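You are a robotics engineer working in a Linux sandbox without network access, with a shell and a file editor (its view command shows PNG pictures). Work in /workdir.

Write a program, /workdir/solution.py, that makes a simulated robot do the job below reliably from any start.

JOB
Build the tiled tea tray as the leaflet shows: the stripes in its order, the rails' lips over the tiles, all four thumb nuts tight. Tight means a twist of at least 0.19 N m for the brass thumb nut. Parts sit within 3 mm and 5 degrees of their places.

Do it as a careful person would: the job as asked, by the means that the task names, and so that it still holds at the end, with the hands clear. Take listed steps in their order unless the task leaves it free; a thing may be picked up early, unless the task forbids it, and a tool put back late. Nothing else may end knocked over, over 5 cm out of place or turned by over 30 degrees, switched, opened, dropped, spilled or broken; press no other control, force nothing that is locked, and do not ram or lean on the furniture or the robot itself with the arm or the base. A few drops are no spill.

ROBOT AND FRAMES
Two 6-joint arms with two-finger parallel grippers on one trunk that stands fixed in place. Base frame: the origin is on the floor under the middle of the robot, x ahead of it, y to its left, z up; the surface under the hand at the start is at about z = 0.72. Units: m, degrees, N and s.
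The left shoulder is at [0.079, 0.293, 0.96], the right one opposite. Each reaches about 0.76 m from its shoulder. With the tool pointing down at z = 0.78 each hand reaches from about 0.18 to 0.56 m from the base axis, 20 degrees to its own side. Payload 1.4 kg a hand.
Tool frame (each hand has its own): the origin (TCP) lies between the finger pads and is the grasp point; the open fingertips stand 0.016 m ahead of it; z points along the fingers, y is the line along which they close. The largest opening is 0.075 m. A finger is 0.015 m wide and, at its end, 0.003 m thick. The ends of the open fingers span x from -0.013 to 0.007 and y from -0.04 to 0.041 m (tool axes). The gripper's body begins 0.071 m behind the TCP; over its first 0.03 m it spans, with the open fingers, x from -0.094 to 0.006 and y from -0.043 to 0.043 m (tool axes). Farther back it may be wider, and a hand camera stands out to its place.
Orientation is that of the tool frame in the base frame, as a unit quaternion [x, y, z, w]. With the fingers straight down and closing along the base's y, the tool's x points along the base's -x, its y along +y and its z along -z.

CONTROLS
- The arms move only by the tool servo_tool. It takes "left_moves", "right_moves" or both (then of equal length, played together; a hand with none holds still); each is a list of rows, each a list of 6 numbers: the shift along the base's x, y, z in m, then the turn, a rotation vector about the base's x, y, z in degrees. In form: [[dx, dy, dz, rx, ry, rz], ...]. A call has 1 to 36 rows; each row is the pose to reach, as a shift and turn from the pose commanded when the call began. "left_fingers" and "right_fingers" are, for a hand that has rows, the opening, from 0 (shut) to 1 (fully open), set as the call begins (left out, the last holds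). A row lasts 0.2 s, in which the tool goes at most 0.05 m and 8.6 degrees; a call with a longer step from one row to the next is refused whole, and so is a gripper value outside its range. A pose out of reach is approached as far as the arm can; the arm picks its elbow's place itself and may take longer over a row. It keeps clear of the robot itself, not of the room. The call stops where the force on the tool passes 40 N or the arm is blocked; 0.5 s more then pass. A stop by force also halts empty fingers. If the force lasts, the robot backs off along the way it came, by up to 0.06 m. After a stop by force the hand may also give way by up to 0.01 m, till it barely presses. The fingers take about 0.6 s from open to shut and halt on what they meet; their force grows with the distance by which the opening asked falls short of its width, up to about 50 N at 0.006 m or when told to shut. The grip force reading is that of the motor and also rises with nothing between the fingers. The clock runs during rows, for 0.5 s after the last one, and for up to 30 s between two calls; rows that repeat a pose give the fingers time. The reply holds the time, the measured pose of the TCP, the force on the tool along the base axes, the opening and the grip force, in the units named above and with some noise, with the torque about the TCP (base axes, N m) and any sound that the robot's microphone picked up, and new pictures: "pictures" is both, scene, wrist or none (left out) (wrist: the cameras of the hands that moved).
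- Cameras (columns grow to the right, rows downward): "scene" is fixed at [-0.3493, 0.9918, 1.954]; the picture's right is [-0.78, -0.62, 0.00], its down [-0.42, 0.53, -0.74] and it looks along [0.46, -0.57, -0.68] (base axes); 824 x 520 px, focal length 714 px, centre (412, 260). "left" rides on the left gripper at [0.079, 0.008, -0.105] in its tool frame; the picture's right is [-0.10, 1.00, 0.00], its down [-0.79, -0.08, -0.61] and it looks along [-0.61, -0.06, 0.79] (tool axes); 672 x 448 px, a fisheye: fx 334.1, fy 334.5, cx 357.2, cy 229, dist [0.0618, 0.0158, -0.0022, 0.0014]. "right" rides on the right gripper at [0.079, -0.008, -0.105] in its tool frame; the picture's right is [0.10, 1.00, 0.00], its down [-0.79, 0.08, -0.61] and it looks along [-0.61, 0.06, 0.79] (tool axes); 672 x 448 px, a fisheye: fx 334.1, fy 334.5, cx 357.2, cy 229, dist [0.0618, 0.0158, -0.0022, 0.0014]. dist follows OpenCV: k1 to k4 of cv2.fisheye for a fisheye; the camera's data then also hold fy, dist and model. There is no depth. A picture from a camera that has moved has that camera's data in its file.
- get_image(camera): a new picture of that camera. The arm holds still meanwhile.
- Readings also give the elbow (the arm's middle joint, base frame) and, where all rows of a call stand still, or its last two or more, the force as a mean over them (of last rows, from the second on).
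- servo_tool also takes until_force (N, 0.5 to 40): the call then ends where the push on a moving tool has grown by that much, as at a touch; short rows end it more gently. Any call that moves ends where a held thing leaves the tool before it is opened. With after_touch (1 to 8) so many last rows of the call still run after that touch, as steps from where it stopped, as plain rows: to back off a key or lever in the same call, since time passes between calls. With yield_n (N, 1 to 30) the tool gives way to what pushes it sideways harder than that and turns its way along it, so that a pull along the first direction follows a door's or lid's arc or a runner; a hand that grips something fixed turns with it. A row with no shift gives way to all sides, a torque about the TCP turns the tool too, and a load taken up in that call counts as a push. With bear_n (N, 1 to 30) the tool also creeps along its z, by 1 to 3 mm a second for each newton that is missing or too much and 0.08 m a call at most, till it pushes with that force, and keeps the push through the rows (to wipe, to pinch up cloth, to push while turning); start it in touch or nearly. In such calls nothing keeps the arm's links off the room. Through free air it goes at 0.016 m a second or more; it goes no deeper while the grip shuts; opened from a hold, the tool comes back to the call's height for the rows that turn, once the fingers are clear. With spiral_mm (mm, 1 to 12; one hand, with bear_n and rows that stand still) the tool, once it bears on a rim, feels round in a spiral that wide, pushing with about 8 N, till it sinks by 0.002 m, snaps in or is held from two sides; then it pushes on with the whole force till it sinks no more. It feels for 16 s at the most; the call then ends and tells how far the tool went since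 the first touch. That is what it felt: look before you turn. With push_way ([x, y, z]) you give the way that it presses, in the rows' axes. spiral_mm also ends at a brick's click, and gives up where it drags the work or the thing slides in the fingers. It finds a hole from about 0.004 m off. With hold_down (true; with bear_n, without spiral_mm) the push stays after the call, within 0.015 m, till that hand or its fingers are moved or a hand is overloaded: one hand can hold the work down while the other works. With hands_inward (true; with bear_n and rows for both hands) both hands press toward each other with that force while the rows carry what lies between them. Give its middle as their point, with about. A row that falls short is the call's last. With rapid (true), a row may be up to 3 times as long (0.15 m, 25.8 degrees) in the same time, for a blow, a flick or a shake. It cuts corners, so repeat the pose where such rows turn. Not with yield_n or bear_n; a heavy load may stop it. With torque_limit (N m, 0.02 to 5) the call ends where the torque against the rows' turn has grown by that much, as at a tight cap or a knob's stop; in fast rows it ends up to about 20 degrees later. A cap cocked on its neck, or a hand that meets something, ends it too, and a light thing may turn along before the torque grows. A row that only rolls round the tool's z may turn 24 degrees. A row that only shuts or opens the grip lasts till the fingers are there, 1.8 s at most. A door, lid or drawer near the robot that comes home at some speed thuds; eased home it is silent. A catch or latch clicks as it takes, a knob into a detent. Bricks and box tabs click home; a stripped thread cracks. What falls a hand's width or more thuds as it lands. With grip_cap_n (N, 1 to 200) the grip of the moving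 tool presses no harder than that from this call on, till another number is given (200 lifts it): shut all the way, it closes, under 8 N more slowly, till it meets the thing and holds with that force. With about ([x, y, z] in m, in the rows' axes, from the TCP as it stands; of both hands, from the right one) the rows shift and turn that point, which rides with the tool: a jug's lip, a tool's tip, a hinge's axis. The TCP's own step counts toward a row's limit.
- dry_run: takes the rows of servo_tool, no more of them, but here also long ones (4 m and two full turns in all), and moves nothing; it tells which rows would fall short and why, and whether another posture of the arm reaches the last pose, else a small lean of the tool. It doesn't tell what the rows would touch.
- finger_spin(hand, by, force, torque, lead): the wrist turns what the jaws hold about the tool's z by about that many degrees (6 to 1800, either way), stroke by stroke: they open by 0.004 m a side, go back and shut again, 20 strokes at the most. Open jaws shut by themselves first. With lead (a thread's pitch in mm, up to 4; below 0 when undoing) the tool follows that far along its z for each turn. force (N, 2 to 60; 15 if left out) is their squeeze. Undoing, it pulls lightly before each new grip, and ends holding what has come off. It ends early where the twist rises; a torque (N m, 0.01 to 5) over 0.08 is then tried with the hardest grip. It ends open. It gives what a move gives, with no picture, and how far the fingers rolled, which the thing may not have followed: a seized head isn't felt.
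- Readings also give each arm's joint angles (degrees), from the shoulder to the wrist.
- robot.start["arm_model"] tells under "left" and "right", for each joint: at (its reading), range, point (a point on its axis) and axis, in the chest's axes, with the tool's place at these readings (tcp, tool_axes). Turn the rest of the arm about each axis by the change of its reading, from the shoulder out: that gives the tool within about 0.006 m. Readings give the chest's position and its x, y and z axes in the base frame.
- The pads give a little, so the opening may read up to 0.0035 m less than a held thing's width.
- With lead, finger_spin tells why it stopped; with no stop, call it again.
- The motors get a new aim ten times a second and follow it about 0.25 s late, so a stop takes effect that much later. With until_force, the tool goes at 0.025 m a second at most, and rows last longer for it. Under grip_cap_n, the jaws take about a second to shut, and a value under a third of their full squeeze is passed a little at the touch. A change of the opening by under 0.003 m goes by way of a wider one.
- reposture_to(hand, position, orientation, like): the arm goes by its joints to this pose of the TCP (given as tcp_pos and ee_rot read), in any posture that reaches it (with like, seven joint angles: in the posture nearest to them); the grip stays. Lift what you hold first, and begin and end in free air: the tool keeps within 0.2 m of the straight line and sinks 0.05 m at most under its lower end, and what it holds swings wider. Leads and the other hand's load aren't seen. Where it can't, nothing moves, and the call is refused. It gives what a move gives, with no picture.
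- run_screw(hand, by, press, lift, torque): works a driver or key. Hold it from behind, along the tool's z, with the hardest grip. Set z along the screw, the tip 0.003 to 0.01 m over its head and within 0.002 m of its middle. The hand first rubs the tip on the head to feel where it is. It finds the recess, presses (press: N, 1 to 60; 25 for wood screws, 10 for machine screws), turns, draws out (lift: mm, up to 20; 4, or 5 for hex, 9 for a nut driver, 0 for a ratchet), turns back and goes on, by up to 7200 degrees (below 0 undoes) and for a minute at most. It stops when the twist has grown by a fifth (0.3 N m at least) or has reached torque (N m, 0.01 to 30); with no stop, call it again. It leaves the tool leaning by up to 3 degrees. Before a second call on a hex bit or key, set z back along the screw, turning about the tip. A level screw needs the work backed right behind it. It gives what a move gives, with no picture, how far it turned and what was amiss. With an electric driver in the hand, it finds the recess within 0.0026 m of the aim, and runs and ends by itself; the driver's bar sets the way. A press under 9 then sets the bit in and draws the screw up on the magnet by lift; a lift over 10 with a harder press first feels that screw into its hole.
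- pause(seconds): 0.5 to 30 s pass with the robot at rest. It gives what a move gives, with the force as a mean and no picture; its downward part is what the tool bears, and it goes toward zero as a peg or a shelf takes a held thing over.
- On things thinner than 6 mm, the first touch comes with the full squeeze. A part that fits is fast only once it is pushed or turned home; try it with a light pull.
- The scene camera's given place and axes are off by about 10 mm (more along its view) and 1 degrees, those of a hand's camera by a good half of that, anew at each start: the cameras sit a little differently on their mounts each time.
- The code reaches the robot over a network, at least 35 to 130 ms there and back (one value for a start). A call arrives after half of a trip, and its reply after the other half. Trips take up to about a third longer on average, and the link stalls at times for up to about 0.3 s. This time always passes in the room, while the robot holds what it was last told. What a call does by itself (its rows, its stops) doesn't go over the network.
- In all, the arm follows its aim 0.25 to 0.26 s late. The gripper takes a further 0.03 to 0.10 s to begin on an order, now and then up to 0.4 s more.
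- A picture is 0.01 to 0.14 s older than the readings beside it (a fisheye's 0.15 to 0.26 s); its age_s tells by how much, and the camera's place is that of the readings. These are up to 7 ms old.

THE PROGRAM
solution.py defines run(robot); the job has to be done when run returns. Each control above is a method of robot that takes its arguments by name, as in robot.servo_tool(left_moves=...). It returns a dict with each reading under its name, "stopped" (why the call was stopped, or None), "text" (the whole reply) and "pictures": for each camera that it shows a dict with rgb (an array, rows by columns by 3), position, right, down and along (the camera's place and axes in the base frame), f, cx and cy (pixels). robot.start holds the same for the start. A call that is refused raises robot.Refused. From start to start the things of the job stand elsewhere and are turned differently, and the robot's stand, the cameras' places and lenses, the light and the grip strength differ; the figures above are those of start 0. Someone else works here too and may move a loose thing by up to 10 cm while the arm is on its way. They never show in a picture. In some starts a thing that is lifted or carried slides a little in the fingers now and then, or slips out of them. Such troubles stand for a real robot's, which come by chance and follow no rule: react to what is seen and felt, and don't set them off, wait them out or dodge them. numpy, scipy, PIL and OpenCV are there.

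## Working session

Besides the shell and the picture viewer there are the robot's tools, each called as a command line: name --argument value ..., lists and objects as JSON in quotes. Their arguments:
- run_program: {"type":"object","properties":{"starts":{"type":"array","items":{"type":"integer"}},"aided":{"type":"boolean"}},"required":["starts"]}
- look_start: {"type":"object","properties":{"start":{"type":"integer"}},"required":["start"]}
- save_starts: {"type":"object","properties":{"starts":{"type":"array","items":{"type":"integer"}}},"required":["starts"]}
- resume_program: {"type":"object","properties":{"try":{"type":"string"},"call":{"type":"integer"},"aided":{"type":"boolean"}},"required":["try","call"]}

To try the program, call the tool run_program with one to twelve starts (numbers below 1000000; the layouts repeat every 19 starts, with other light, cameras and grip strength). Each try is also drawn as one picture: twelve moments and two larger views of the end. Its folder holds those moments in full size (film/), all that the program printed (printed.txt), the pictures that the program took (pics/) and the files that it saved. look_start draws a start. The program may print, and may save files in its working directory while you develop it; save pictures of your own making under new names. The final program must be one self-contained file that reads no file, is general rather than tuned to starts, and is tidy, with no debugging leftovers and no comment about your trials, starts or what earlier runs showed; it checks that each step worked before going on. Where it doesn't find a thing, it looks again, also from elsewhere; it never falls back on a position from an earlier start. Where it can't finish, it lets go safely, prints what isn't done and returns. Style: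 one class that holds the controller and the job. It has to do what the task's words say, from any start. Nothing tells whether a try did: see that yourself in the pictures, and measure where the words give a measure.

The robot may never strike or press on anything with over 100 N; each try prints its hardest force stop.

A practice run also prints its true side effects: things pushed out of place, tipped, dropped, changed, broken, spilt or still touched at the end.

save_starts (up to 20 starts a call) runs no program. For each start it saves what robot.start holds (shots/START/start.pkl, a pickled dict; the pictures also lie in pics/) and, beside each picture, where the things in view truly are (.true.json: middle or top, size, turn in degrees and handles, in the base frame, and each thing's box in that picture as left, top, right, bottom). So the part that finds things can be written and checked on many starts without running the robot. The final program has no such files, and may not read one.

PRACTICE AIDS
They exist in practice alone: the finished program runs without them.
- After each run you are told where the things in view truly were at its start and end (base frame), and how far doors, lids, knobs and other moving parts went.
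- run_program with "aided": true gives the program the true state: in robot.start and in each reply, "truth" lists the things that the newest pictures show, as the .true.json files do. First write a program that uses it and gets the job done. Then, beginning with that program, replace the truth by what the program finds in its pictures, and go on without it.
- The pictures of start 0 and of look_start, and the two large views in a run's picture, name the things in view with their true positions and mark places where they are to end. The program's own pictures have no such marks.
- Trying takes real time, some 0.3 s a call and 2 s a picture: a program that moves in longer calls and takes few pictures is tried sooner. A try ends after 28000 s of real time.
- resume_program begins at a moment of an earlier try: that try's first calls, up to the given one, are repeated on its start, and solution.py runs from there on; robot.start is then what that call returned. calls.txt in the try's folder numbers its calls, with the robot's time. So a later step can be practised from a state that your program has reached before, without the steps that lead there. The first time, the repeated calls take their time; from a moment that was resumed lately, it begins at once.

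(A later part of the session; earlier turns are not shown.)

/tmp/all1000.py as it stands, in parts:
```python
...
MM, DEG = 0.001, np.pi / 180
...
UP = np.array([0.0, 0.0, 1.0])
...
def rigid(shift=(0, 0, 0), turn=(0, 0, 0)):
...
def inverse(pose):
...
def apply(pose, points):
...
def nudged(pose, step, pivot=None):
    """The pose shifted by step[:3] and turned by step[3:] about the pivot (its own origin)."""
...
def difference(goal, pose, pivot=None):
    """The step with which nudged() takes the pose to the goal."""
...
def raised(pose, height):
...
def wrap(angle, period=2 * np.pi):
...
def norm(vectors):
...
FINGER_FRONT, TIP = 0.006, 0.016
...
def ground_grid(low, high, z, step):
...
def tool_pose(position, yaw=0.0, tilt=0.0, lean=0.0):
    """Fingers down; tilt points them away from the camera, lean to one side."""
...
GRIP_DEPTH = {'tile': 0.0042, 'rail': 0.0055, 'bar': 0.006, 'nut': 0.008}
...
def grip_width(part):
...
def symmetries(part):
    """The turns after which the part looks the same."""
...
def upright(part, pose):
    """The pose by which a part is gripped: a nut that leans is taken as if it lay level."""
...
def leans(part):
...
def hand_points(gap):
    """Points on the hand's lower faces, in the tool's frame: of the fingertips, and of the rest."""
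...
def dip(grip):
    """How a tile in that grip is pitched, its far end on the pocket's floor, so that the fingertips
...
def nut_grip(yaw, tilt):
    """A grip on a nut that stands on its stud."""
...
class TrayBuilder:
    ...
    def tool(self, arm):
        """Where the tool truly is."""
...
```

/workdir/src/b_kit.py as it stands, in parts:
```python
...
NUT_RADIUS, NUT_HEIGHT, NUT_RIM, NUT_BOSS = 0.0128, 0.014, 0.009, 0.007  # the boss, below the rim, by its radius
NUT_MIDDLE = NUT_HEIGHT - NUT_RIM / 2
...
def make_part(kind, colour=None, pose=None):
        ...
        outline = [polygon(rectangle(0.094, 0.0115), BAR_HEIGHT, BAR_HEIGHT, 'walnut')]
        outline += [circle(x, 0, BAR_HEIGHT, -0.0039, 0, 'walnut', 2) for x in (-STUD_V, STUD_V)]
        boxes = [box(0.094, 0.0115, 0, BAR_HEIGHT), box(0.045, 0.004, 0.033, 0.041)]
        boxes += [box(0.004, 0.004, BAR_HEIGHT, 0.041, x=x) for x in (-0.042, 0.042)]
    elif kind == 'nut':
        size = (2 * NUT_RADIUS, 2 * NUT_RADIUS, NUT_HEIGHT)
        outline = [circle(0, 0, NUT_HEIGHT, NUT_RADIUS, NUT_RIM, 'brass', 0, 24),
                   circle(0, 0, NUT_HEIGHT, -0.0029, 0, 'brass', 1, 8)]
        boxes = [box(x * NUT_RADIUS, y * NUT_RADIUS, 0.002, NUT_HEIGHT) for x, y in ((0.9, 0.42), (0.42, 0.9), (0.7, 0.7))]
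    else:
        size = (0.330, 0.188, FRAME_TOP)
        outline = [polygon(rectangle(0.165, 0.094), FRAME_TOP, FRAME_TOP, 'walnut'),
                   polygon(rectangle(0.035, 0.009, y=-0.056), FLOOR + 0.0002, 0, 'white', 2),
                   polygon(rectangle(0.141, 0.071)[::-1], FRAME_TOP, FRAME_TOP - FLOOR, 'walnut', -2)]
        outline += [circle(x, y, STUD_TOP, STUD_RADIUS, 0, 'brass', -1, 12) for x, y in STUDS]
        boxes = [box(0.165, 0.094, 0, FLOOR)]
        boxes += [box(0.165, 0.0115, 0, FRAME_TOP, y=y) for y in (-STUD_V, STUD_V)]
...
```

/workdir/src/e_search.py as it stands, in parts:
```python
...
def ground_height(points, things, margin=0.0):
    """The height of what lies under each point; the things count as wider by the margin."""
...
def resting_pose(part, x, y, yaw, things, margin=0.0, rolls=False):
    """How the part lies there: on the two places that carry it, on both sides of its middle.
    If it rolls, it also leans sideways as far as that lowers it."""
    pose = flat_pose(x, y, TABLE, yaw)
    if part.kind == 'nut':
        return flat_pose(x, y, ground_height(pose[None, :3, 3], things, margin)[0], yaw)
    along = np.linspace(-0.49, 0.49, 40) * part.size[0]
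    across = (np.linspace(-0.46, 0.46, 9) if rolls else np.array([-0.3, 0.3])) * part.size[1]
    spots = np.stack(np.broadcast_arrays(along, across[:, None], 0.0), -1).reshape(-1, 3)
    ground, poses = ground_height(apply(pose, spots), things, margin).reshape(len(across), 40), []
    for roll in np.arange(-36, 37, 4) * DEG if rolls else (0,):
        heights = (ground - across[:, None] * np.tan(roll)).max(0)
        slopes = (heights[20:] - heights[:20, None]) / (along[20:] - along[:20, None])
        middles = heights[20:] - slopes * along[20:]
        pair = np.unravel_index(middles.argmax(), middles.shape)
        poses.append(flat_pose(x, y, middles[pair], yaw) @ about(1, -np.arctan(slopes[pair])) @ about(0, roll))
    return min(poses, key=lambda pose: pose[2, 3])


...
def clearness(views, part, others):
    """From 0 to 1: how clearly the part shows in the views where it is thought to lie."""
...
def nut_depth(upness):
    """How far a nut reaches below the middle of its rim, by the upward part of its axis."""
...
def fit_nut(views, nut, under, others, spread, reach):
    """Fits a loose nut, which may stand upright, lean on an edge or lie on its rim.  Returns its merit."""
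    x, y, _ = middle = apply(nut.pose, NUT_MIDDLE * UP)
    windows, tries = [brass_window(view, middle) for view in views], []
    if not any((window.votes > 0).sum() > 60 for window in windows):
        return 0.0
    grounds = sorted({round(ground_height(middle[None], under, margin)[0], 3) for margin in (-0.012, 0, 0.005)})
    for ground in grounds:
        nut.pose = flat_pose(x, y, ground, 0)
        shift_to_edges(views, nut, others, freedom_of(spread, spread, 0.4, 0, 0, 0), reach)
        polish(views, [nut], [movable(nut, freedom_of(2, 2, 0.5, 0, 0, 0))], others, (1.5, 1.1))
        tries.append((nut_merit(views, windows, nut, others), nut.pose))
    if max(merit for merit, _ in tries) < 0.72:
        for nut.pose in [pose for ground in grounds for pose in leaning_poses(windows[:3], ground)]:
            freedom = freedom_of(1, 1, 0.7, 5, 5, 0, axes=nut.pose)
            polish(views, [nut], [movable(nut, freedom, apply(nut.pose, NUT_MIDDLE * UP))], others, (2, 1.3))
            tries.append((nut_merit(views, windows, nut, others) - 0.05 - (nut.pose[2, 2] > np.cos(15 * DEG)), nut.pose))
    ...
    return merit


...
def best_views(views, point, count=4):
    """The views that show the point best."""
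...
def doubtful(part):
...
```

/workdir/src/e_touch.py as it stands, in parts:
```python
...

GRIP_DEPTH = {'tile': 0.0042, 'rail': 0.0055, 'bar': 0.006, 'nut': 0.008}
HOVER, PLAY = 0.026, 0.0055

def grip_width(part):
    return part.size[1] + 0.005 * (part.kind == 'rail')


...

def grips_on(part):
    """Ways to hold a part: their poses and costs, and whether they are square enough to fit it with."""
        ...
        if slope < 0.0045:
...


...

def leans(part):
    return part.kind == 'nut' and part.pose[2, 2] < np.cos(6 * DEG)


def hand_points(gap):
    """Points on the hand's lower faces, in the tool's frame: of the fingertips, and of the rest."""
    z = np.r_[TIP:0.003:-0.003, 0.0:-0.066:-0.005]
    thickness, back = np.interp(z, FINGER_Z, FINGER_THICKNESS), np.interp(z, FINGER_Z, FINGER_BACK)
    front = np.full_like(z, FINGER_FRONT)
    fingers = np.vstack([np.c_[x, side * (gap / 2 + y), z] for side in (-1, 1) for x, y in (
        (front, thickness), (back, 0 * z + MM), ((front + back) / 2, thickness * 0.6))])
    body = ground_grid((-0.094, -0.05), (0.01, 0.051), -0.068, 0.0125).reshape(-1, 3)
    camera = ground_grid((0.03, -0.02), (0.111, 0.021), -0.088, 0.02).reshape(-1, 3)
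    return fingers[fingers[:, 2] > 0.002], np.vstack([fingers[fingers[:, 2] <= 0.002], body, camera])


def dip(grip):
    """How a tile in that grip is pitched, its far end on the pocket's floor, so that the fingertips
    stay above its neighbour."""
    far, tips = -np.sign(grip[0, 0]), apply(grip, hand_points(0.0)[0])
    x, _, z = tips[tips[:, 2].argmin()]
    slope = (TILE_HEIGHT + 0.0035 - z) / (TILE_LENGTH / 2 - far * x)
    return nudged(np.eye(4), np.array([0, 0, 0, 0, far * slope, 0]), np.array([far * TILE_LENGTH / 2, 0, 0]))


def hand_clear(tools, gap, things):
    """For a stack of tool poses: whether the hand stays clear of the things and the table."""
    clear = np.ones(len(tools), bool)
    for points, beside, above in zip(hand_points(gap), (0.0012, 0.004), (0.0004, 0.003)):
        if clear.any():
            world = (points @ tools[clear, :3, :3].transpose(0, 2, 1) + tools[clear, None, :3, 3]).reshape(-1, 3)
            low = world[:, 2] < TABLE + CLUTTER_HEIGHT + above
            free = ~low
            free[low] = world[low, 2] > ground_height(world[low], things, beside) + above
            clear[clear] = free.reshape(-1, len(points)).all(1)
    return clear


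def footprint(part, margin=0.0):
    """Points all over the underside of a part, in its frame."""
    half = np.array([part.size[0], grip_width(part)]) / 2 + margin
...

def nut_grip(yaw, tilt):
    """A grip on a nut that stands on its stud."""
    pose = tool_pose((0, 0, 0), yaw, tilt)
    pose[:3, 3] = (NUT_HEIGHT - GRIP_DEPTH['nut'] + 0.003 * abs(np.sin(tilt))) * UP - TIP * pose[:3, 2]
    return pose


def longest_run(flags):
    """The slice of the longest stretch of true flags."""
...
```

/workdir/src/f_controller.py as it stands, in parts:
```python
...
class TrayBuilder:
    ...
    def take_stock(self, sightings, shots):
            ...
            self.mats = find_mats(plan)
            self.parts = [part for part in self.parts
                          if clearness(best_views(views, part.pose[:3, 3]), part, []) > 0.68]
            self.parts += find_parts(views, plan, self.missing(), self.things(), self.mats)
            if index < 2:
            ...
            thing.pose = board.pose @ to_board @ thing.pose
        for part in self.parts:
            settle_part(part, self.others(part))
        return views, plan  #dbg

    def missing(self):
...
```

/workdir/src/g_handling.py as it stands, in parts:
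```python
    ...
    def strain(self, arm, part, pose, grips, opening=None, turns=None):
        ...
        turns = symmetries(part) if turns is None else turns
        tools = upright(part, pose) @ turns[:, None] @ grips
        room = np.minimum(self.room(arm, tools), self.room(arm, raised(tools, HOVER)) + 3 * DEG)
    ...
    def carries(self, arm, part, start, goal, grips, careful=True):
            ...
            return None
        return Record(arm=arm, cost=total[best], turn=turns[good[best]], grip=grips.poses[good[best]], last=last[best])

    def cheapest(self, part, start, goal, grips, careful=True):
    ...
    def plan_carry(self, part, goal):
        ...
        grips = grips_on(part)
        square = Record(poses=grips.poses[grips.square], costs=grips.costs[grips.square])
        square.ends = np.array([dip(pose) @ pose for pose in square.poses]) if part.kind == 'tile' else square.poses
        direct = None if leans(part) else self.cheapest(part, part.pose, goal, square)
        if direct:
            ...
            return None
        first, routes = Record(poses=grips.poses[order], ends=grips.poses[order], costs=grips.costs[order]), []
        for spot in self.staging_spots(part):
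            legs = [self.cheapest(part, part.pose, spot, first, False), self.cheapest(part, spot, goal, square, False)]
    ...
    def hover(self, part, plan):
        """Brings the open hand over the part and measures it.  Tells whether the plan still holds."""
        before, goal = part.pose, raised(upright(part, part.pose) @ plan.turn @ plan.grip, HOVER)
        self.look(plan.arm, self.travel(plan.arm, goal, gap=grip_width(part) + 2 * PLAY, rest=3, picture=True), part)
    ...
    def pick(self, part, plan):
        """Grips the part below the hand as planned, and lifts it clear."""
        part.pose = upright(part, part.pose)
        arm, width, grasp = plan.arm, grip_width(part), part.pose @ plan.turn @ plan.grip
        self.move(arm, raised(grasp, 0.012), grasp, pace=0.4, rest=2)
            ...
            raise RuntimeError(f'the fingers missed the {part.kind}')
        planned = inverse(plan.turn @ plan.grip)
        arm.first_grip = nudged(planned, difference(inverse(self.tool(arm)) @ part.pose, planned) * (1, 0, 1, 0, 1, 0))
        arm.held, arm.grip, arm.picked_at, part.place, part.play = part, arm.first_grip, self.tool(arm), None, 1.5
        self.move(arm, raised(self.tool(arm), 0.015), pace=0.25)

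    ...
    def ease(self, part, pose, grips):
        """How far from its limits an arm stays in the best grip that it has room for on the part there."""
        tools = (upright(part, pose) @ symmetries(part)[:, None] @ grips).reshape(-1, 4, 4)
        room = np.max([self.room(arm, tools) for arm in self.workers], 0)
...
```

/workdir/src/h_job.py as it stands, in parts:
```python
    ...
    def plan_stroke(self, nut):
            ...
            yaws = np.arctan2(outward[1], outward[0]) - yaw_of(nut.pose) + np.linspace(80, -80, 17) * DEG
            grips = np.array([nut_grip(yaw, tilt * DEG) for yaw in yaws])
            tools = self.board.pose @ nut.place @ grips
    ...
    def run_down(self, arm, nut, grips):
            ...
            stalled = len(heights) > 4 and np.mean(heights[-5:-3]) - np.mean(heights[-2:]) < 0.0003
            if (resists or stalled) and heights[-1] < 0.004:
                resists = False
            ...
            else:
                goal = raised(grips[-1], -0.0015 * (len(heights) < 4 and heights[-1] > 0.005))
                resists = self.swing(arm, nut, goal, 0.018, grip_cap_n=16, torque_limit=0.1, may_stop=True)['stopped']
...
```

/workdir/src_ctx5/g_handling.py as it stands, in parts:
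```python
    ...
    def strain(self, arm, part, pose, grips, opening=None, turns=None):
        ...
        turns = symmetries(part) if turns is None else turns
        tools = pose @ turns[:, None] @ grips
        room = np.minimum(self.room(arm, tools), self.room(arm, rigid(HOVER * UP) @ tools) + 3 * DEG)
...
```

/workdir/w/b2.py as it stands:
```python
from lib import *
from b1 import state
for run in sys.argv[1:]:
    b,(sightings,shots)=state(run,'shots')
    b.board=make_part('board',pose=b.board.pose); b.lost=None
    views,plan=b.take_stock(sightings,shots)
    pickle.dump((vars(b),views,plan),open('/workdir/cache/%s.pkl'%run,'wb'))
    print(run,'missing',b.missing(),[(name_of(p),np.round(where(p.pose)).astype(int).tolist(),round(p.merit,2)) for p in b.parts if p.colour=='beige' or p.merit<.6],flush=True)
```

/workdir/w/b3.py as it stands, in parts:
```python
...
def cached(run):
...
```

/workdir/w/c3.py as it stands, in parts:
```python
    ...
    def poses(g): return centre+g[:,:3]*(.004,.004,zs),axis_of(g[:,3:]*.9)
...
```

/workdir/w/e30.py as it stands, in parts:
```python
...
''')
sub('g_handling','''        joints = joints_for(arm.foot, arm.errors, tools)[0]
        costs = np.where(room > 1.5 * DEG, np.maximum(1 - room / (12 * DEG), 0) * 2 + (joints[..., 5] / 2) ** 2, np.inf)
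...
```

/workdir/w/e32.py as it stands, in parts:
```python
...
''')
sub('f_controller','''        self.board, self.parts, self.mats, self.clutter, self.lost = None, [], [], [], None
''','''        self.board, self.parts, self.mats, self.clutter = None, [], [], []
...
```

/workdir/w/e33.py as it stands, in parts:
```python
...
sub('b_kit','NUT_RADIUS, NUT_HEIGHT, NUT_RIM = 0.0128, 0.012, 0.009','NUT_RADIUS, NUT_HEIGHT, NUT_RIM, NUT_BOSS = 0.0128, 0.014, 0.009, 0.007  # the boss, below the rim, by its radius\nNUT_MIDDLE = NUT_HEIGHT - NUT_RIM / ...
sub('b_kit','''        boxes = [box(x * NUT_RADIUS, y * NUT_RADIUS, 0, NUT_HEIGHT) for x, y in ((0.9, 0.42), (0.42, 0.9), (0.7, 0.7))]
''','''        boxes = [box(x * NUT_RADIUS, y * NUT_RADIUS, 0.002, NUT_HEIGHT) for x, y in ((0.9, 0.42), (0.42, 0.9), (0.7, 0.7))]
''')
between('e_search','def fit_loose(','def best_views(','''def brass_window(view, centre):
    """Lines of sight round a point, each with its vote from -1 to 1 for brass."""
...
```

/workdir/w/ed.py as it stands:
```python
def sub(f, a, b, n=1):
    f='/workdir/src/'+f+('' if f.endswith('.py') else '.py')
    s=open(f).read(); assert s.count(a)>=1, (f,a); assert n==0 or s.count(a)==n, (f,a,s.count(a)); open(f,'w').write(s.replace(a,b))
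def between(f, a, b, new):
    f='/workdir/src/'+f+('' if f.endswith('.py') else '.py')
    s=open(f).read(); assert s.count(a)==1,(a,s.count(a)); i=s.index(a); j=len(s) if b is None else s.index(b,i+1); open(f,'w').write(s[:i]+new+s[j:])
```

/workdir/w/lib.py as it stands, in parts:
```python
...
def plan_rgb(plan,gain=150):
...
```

```bash
cd /workdir/w && cat > e34.py <<'E'
from ed import *
sub('b_kit','y * NUT_RADIUS, 0.002, NUT_HEIGHT)','y * NUT_RADIUS, 0, NUT_HEIGHT)')
sub('e_search','''    grounds = sorted({round(ground_height(middle[None], under, margin)[0], 3) for margin in (-0.012, 0, 0.005)})
''','''    around = ground_height(middle + ground_grid((-0.012, -0.012), (0.013, 0.013), 0.0, 0.004).reshape(-1, 3), under)
    grounds = sorted(set(np.round(np.sort(around)[[6, 24, 42]], 3)))
''')
between('e_touch','GRIP_DEPTH = ','def grip_width','''GRIP_DEPTH = {'tile': 0.0042, 'rail': 0.0055, 'bar': 0.006, 'nut': 0.0085}
HOVER, PLAY = 0.026, 0.0055


''')
between('e_touch','def grips_on(part):','def hand_points(','''def leans(part):
    return part.kind == 'nut' and part.pose[2, 2] < np.cos(6 * DEG)


def grip_at(tip, yaw, tilt, lean=0):
    """The grip with the fingertips at that point; the angles are in degrees."""
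    pose = tool_pose(tip, yaw * DEG, tilt * DEG, lean * DEG)
    return pose @ rigid((0, 0, -TIP))


def righting_grips():
    """Grips across the rim of a nut that leans.  It is put down as if held in a less tilted grip,
    which brings it near enough to upright to fall on its boss."""
    for tilt, beyond, limits in itertools.product(range(-72, 81, 6), (0.0035, 0.001), ((-32, 38), (-20, 28))):
        shown = np.clip(tilt, *limits)
        pose, hold = (grip_at(NUT_MIDDLE * UP, 0, angle) @ rigid((0, 0, beyond)) for angle in (tilt, shown))
        hold = raised(hold, nut_depth(np.cos((tilt - shown) * DEG)) - NUT_MIDDLE)
        yield pose, hold, (shown / 30) ** 2 + ((tilt - shown) / 12) ** 2 + (beyond < 0.002), False


def plain_grips(part):
    """Grips across a part that lies flat.  One that is skew or leans squares the part up as it shuts."""
    reach, best = {'tile': (0.06, -0.02), 'rail': (0.125, -0.105), 'bar': (0.06, -0.025), 'nut': (0, 0)}[part.kind]
    skews = {'tile': (0, -14, 14, -28, 28), 'rail': (0, 180)}.get(part.kind, (0,))
    width, nut = grip_width(part), part.kind == 'nut'
    for tilt, lean, skew in itertools.product(range(-16 * nut, 41, 8), (0, -7, 7, -14, 14), skews):
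        slope, straight = width * abs(np.sin(lean * DEG)), lean == 0 and skew % 180 == 0
        if slope < 0.0045:
            depth = GRIP_DEPTH[part.kind] if straight else 0.008
            height = part.size[2] - depth + 0.003 * abs(np.sin(tilt * DEG)) + slope / 2 + PLAY * abs(np.sin(lean * DEG))
            pose, hold = grip_at(height * UP, skew, tilt, lean), grip_at(height * UP, 180 * (skew == 180), tilt)
            for offset in np.arange(-reach, reach + MM, 0.01):
                shift = rigid((-offset if skew == 180 else offset, (width - part.size[1]) / 2, 0))
                cost = ((offset - best) / 0.04) ** 2 + (tilt / 20) ** 2 + abs(lean) / 6 + abs(wrap(skew, 180)) / 7
                yield shift @ pose, shift @ hold, cost, straight and tilt <= 24 and (part.kind != 'tile' or offset < 0.015)


def grips_on(part):
    """Ways to hold a part: how the fingers come to it, how it then sits in them, what that costs,
    and whether it is square enough to fit the part with."""
    columns = zip(*plain_grips(part), *(righting_grips() if leans(part) else ()))
    return Record(**dict(zip(('poses', 'holds', 'costs', 'square'), map(np.array, columns))))


def some_grips(grips, chosen):
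    return Record(poses=grips.poses[chosen], holds=grips.holds[chosen], ends=grips.holds[chosen], costs=grips.costs[chosen])


''')
between('e_touch','def nut_grip(yaw','def longest_run','''def nut_grip(yaw, tilt):
    """A grip on a nut that stands on its stud; the angles are in degrees."""
    return grip_at((NUT_HEIGHT - 0.008 + 0.003 * abs(np.sin(tilt * DEG))) * UP, yaw, tilt)


''')
sub('h_job','grips = np.array([nut_grip(yaw, tilt * DEG) for yaw in yaws])','grips = np.array([nut_grip(yaw / DEG, tilt) for yaw in yaws])')
sub('g_handling','tools = upright(part, pose) @ turns[:, None] @ grips','tools = pose @ turns[:, None] @ grips')
sub('g_handling','''        if part.kind == 'nut':
            costs += 12 * np.abs(tools[..., :3, 1] @ pose[:3, 2])
''','')
sub('g_handling','''        return Record(arm=arm, cost=total[best], turn=turns[good[best]], grip=grips.poses[good[best]], last=last[best])
''','''        return Record(arm=arm, cost=total[best], turn=turns[good[best]], last=last[best],
                      grip=grips.poses[good[best]], hold=grips.holds[good[best]])
''')
sub('g_handling','''        square = Record(poses=grips.poses[grips.square], costs=grips.costs[grips.square])
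        square.ends = np.array([dip(pose) @ pose for pose in square.poses]) if part.kind == 'tile' else square.poses
''','''        square = some_grips(grips, grips.square)
        if part.kind == 'tile':
            square.ends = np.array([dip(pose) @ pose for pose in square.poses])
''')
sub('g_handling','''        first, routes = Record(poses=grips.poses[order], ends=grips.poses[order], costs=grips.costs[order]), []
''','''        first, routes = some_grips(grips, order), []
''')
sub('g_handling','raised(upright(part, part.pose) @ plan.turn @ plan.grip, HOVER)','raised(part.pose @ plan.turn @ plan.grip, HOVER)')
sub('g_handling','''        if part.kind == 'nut':
            return norm(step[:3]) < 0.007 and (plan.spot is not None or not leans(part))
''','')
sub('g_handling','''        part.pose = upright(part, part.pose)
''','')
sub('g_handling','''        planned = inverse(plan.turn @ plan.grip)
        arm.first_grip = nudged(planned, difference(inverse(self.tool(arm)) @ part.pose, planned) * (1, 0, 1, 0, 1, 0))
''','''        planned = inverse(plan.turn @ plan.grip)
        slip = difference(inverse(self.tool(arm)) @ part.pose, planned) * (1, 0, 1, 0, 1, 0)
        arm.first_grip = nudged(inverse(plan.turn @ plan.hold), slip)
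''')
sub('g_handling','tools = (upright(part, pose) @ symmetries(part)','tools = (pose @ symmetries(part)')
sub('h_job','if (resists or stalled) and heights[-1] < 0.004:','if (resists or stalled) and heights[-1] < 0.003:')
sub('h_job','len(heights) < 4 and heights[-1] > 0.005','len(heights) < 4 and heights[-1] > 0.003')
E
python e34.py; grep -h "STEP\| NUT \|TWIST\|STROKE" ../runs/015_start10[01]/log.txt | awk '/STEP/{printf "\n%s: ",$6} / NUT [0-9]/{printf "%s ",$7} /TWIST/{printf "%s ",substr($0,index($0,"TWIST"))} /STROKE/{printf "(%s %s %s) ",$4,$5,$6}' | grep "(" | tr -d ']'
(OMP_NUM_THREADS=1 python b2.py 015_start98 015_start105 015_start95 015_start96 015_start97 012_start67 015_start100 > /tmp/o1 &  OMP_NUM_THREADS=1 python b2.py 015_start99 015_start101 015_start102 015_start103 015_start104 015_start106 014_start91 > /tmp/o2; wait); cat /tmp/o1 /tmp/o2 | cut -c1-260
```

```text
1: (left 15 17) 7.6 8.3 7.9 7.5 7.0 6.5 5.9 5.7 5.1 4.8 4.3 3.8 3.2 3.0 2.7 2.8 2.9 TWIST idle 0.04 [19.0 9.0 14.0 25.0 29.0 34.0 2.5 
2: (left 15 17) 8.2 8.4 8.1 7.6 7.2 6.7 6.3 5.9 5.4 5.0 4.6 4.2 3.7 3.3 3.0 3.0 3.1 2.9 TWIST idle 0.03 [13.0 22.0 30.0 3.5 
3: (right 15 17) 7.2 7.1 6.8 6.4 5.8 5.5 4.8 4.4 4.1 3.6 3.2 2.8 2.3 2.0 1.7 1.8 1.7 1.7 TWIST idle 0.03 [12.0 21.0 31.0 1.8 
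4: (right 15 17) 7.4 7.1 6.7 6.4 5.7 5.5 5.1 4.6 4.2 3.9 3.3 3.0 2.6 2.1 1.9 1.9 2.0 1.8 TWIST idle 0.04 [17.0 26.0 31.0 1.7 (left 15 17) 2.5 TWIST idle 0.03 [34.0 (left 15 17) 1.8 TWIST idle 0.03 [20.0 10.0 18.0 30.0 
1: (left 15 17) 7.6 8.1 7.6 7.2 6.8 6.4 6.0 5.6 5.1 4.5 4.2 3.8 3.2 2.8 2.8 2.9 TWIST idle 0.03 [18.0 21.0 25.0 27.0 36.0 2.5 
2: (left 15 17) 7.9 8.3 7.8 7.5 7.0 6.6 6.2 5.7 5.2 4.8 4.4 3.9 3.4 3.1 2.9 2.9 2.8 2.8 TWIST idle 0.03 [18.0 25.0 39.0 2.5 
3: (right 15 17) 6.7 7.3 6.9 6.3 5.9 5.4 5.1 4.6 4.1 3.8 3.2 2.9 2.4 2.0 1.7 TWIST idle 0.07 [17.0 22.0 28.0 30.0 24.0 18.0 33.0 1.6 
4: (right 15 17) 7.0 7.2 6.8 6.5 6.0 5.6 5.2 4.6 4.3 3.9 3.4 3.0 2.6 2.0 1.9 1.9 2.1 TWIST idle 0.03 [35.0 1.3 (left 15 17) 1.6 TWIST idle 0.03 [27.0 39.0 (left 15 17) 2.5 TWIST idle 0.03 [35.0 
015_start98 missing [] [('rail', [476, -186, 728, 0], 0.58), ('tile-beige', [381, 370, 728, 0], 0.86), ('tile-beige', [536, 336, 728, 0], 0.63), ('bar', [545, -306, 728, 0], 0.58), ('tile-black', [537, 376, 728, 0], 0.54), ('tile-grey', [655, 313, 720, -81], 0
015_start105 missing [('tile', 'black'), ('nut', None)] [('tile-beige', [419, 276, 728, 1], 0.87), ('tile-black', [576, 285, 728, 1], 0.57), ('tile-beige', [660, 247, 728, 1], 0.54)]
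015_start95 missing [] [('tile-beige', [381, 262, 728, 1], 0.89), ('tile-beige', [665, 240, 720, 85], 0.58)]
015_start96 missing [('nut', None)] [('rail', [255, -570, 728, -44], 0.55), ('tile-beige', [565, -99, 728, -43], 0.79), ('nut', [122, -609, 728, 0], np.float64(0.58)), ('tile-beige', [656, -230, 728, -43], 0.57), ('bar', [223, -705, 728, -44], 0.51), ('nut', [
015_start97 missing [] [('tile-beige', [384, 378, 728, 0], 0.9), ('tile-beige', [617, 103, 720, 12], 0.65), ('nut', [306, -297, 725, -5], np.float64(0.56)), ('nut', [302, -347, 724, 1], np.float64(0.45))]
012_start67 missing [('nut', None)] [('tile-beige', [420, 275, 728, 1], 0.87), ('nut', [355, -471, 728, 0], np.float64(0.58)), ('tile-beige', [660, 246, 728, 1], 0.56)]
015_start100 missing [] [('tile-beige', [437, 414, 728, 0], 0.9), ('tile-beige', [593, 380, 728, 0], 0.72), ('nut', [452, -437, 720, -1], np.float64(0.57)), ('nut', [385, -425, 720, -1], np.float64(0.56))]
015_start99 missing [] [('tile-beige', [331, 360, 728, -1], 0.86), ('tile-beige', [487, 325, 728, -1], 0.55), ('tile-white', [488, 406, 728, -1], 0.54), ('tile-black', [488, 366, 728, -1], 0.47), ('tile-white', [546, 120, 720, 67], 0.45)]
015_start101 missing [] [('tile-beige', [349, 318, 728, -1], 0.87), ('tile-beige', [505, 283, 728, 0], 0.59)]
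015_start102 missing [] [('tile-beige', [440, 320, 728, 0], 0.88), ('tile-beige', [596, 286, 728, 0], 0.64)]
015_start103 missing [] [('tile-beige', [438, 439, 728, 2], 0.91), ('tile-beige', [596, 411, 728, 2], 0.65), ('tile-black', [436, 527, 728, 2], 0.55), ('bar', [610, -305, 728, 1], 0.58)]
015_start104 missing [] [('tile-beige', [431, 275, 728, 1], 0.88), ('bar', [590, -469, 728, -1], 0.54), ('tile-beige', [588, 244, 728, 1], 0.54), ('nut', [368, -566, 720, 0], np.float64(0.54)), ('nut', [527, -566, 720, 0], np.float64(0.46)), ('nut', [473, -616
015_start106 missing [] [('tile-beige', [382, 229, 728, 1], 0.83), ('tile-beige', [540, 199, 728, 1], 0.68), ('nut', [303, -493, 720, 0], np.float64(0.6)), ('bar', [567, -505, 728, 1], 0.6), ('nut', [387, -594, 720, 0], np.float64(0.53))]
014_start91 missing [('tile', 'white'), ('tile', 'black')] [('tile-beige', [682, 263, 728, 0], 0.61), ('bar', [593, -366, 728, -2], 0.6), ('tile-beige', [443, 313, 728, -1], 0.57), ('tile-black', [441, 240, 728, -1], 0.59)]
```

```bash
cd /workdir/w && cat > e35.py <<'E'
from ed import *
sub('f_controller','''            self.parts = [part for part in self.parts
                          if clearness(best_views(views, part.pose[:3, 3]), part, []) > 0.68]
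''','''            for part in self.parts:
                part.merit = clearness(best_views(views, part.pose[:3, 3]), part, [])
            self.parts = [part for part in self.parts if part.merit > 0.68]
''')
E
python e35.py; cat > b9.py <<'E'
from b3 import *
ims=[]
for run in sys.argv[1:]:
    b,views,plan=cached(run); im=plan_rgb(plan); o=plan.grid[0,0]; A=np.linalg.inv(np.array([plan.grid[1,0]-o,plan.grid[0,1]-o])[:,:2].T)
    im=cv2.resize(im,None,fx=2,fy=2)
    for p in b.parts:
        c=apply(p.pose,np.array([(-1,-1,0),(1,-1,0),(1,1,0),(-1,1,0)])*p.size/2)[:,:2]; u=(c-o[:2])@A.T; u[:,1]=plan.seen.shape[1]-1-u[:,1]
        cv2.polylines(im,[np.round(u*2).astype(np.int32)],True,(0,0,255) if doubtful(p) else (255,0,0),1)
    ims.append(im[:480])
cv2.imwrite('a.png',np.vstack(ims))
E
OMP_NUM_THREADS=1 python b9.py 015_start99 015_start105 014_start91
```

```text
(no output)
```

View /workdir/w/a.png

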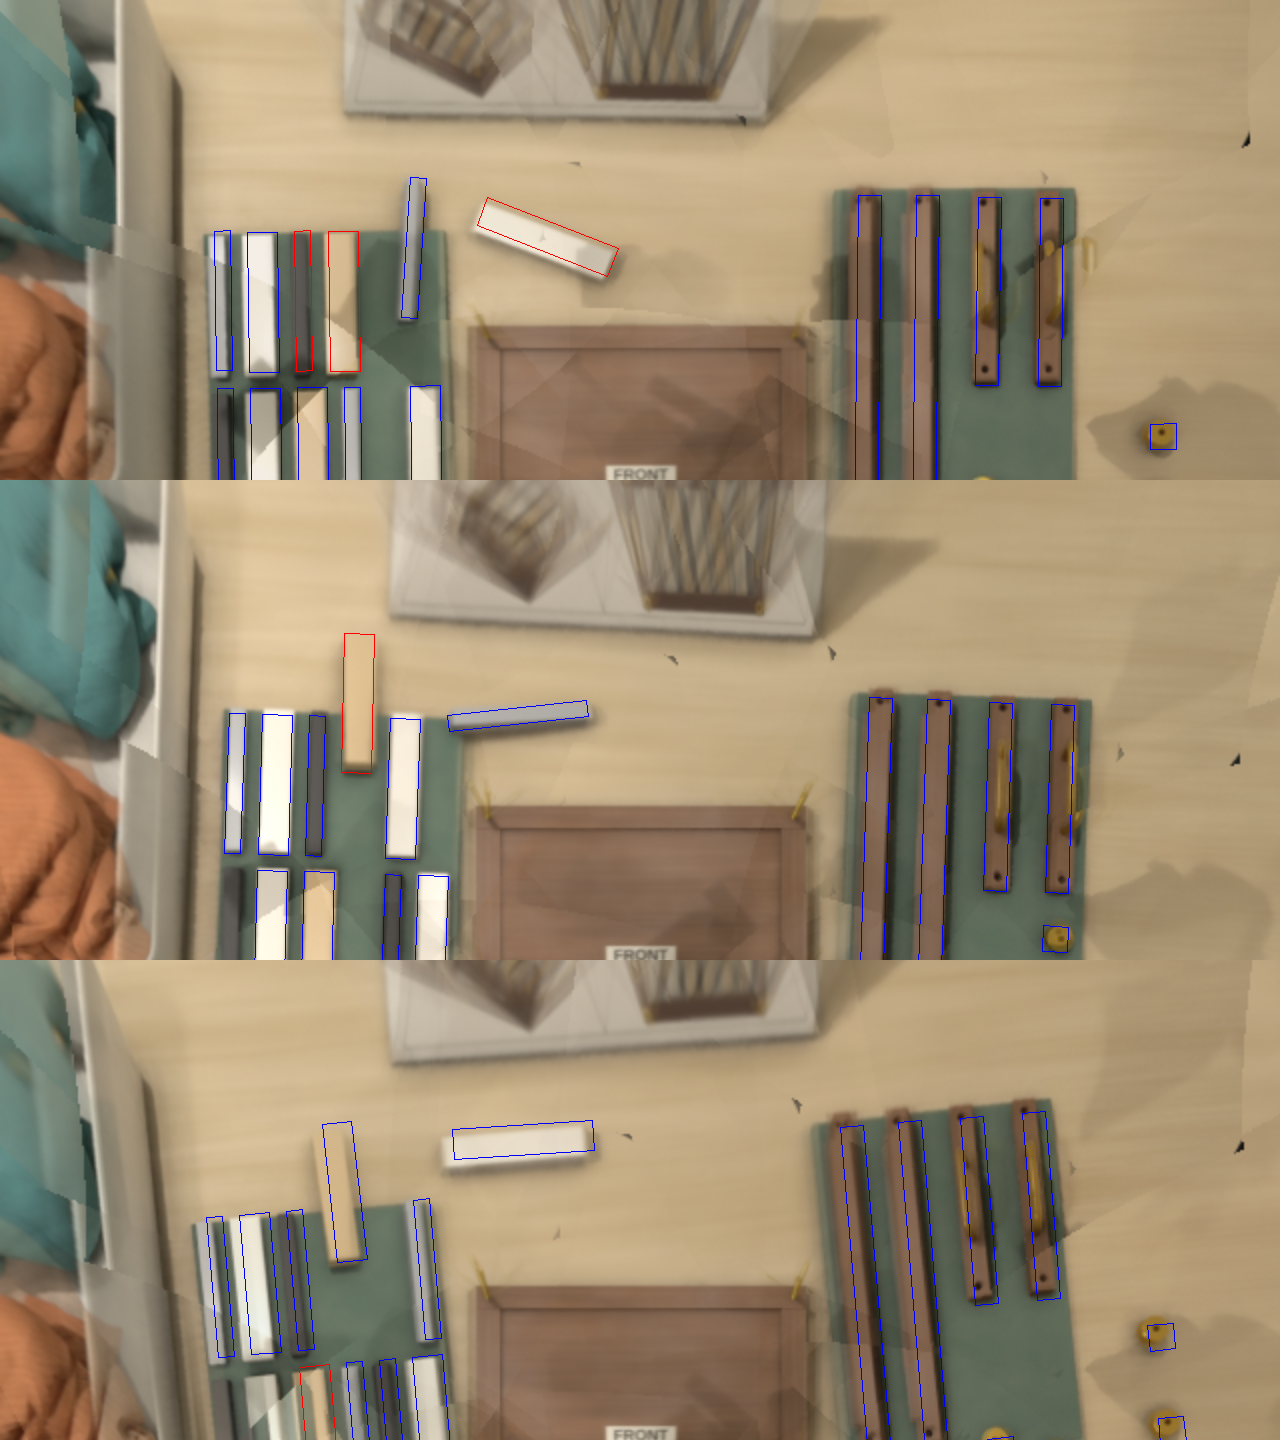

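```bash
cd /workdir; ls; wc src/*
```

```text
build.py
cache
pics
runs
shots
solution.py
src
src_ctx5
start0
w
    92    358   2561 src/a_geometry.py
    99    832   6002 src/b_kit.py
   368   2460  19779 src/c_vision.py
   122    887   6300 src/d_arm.py
   512   3705  28337 src/e_search.py
   182   1372   9597 src/e_touch.py
   311   1901  17039 src/f_controller.py
   343   2333  20020 src/g_handling.py
   433   2673  23288 src/h_job.py
   109    508   4405 src/z_dev.py
  2571  17029 137328 total
```

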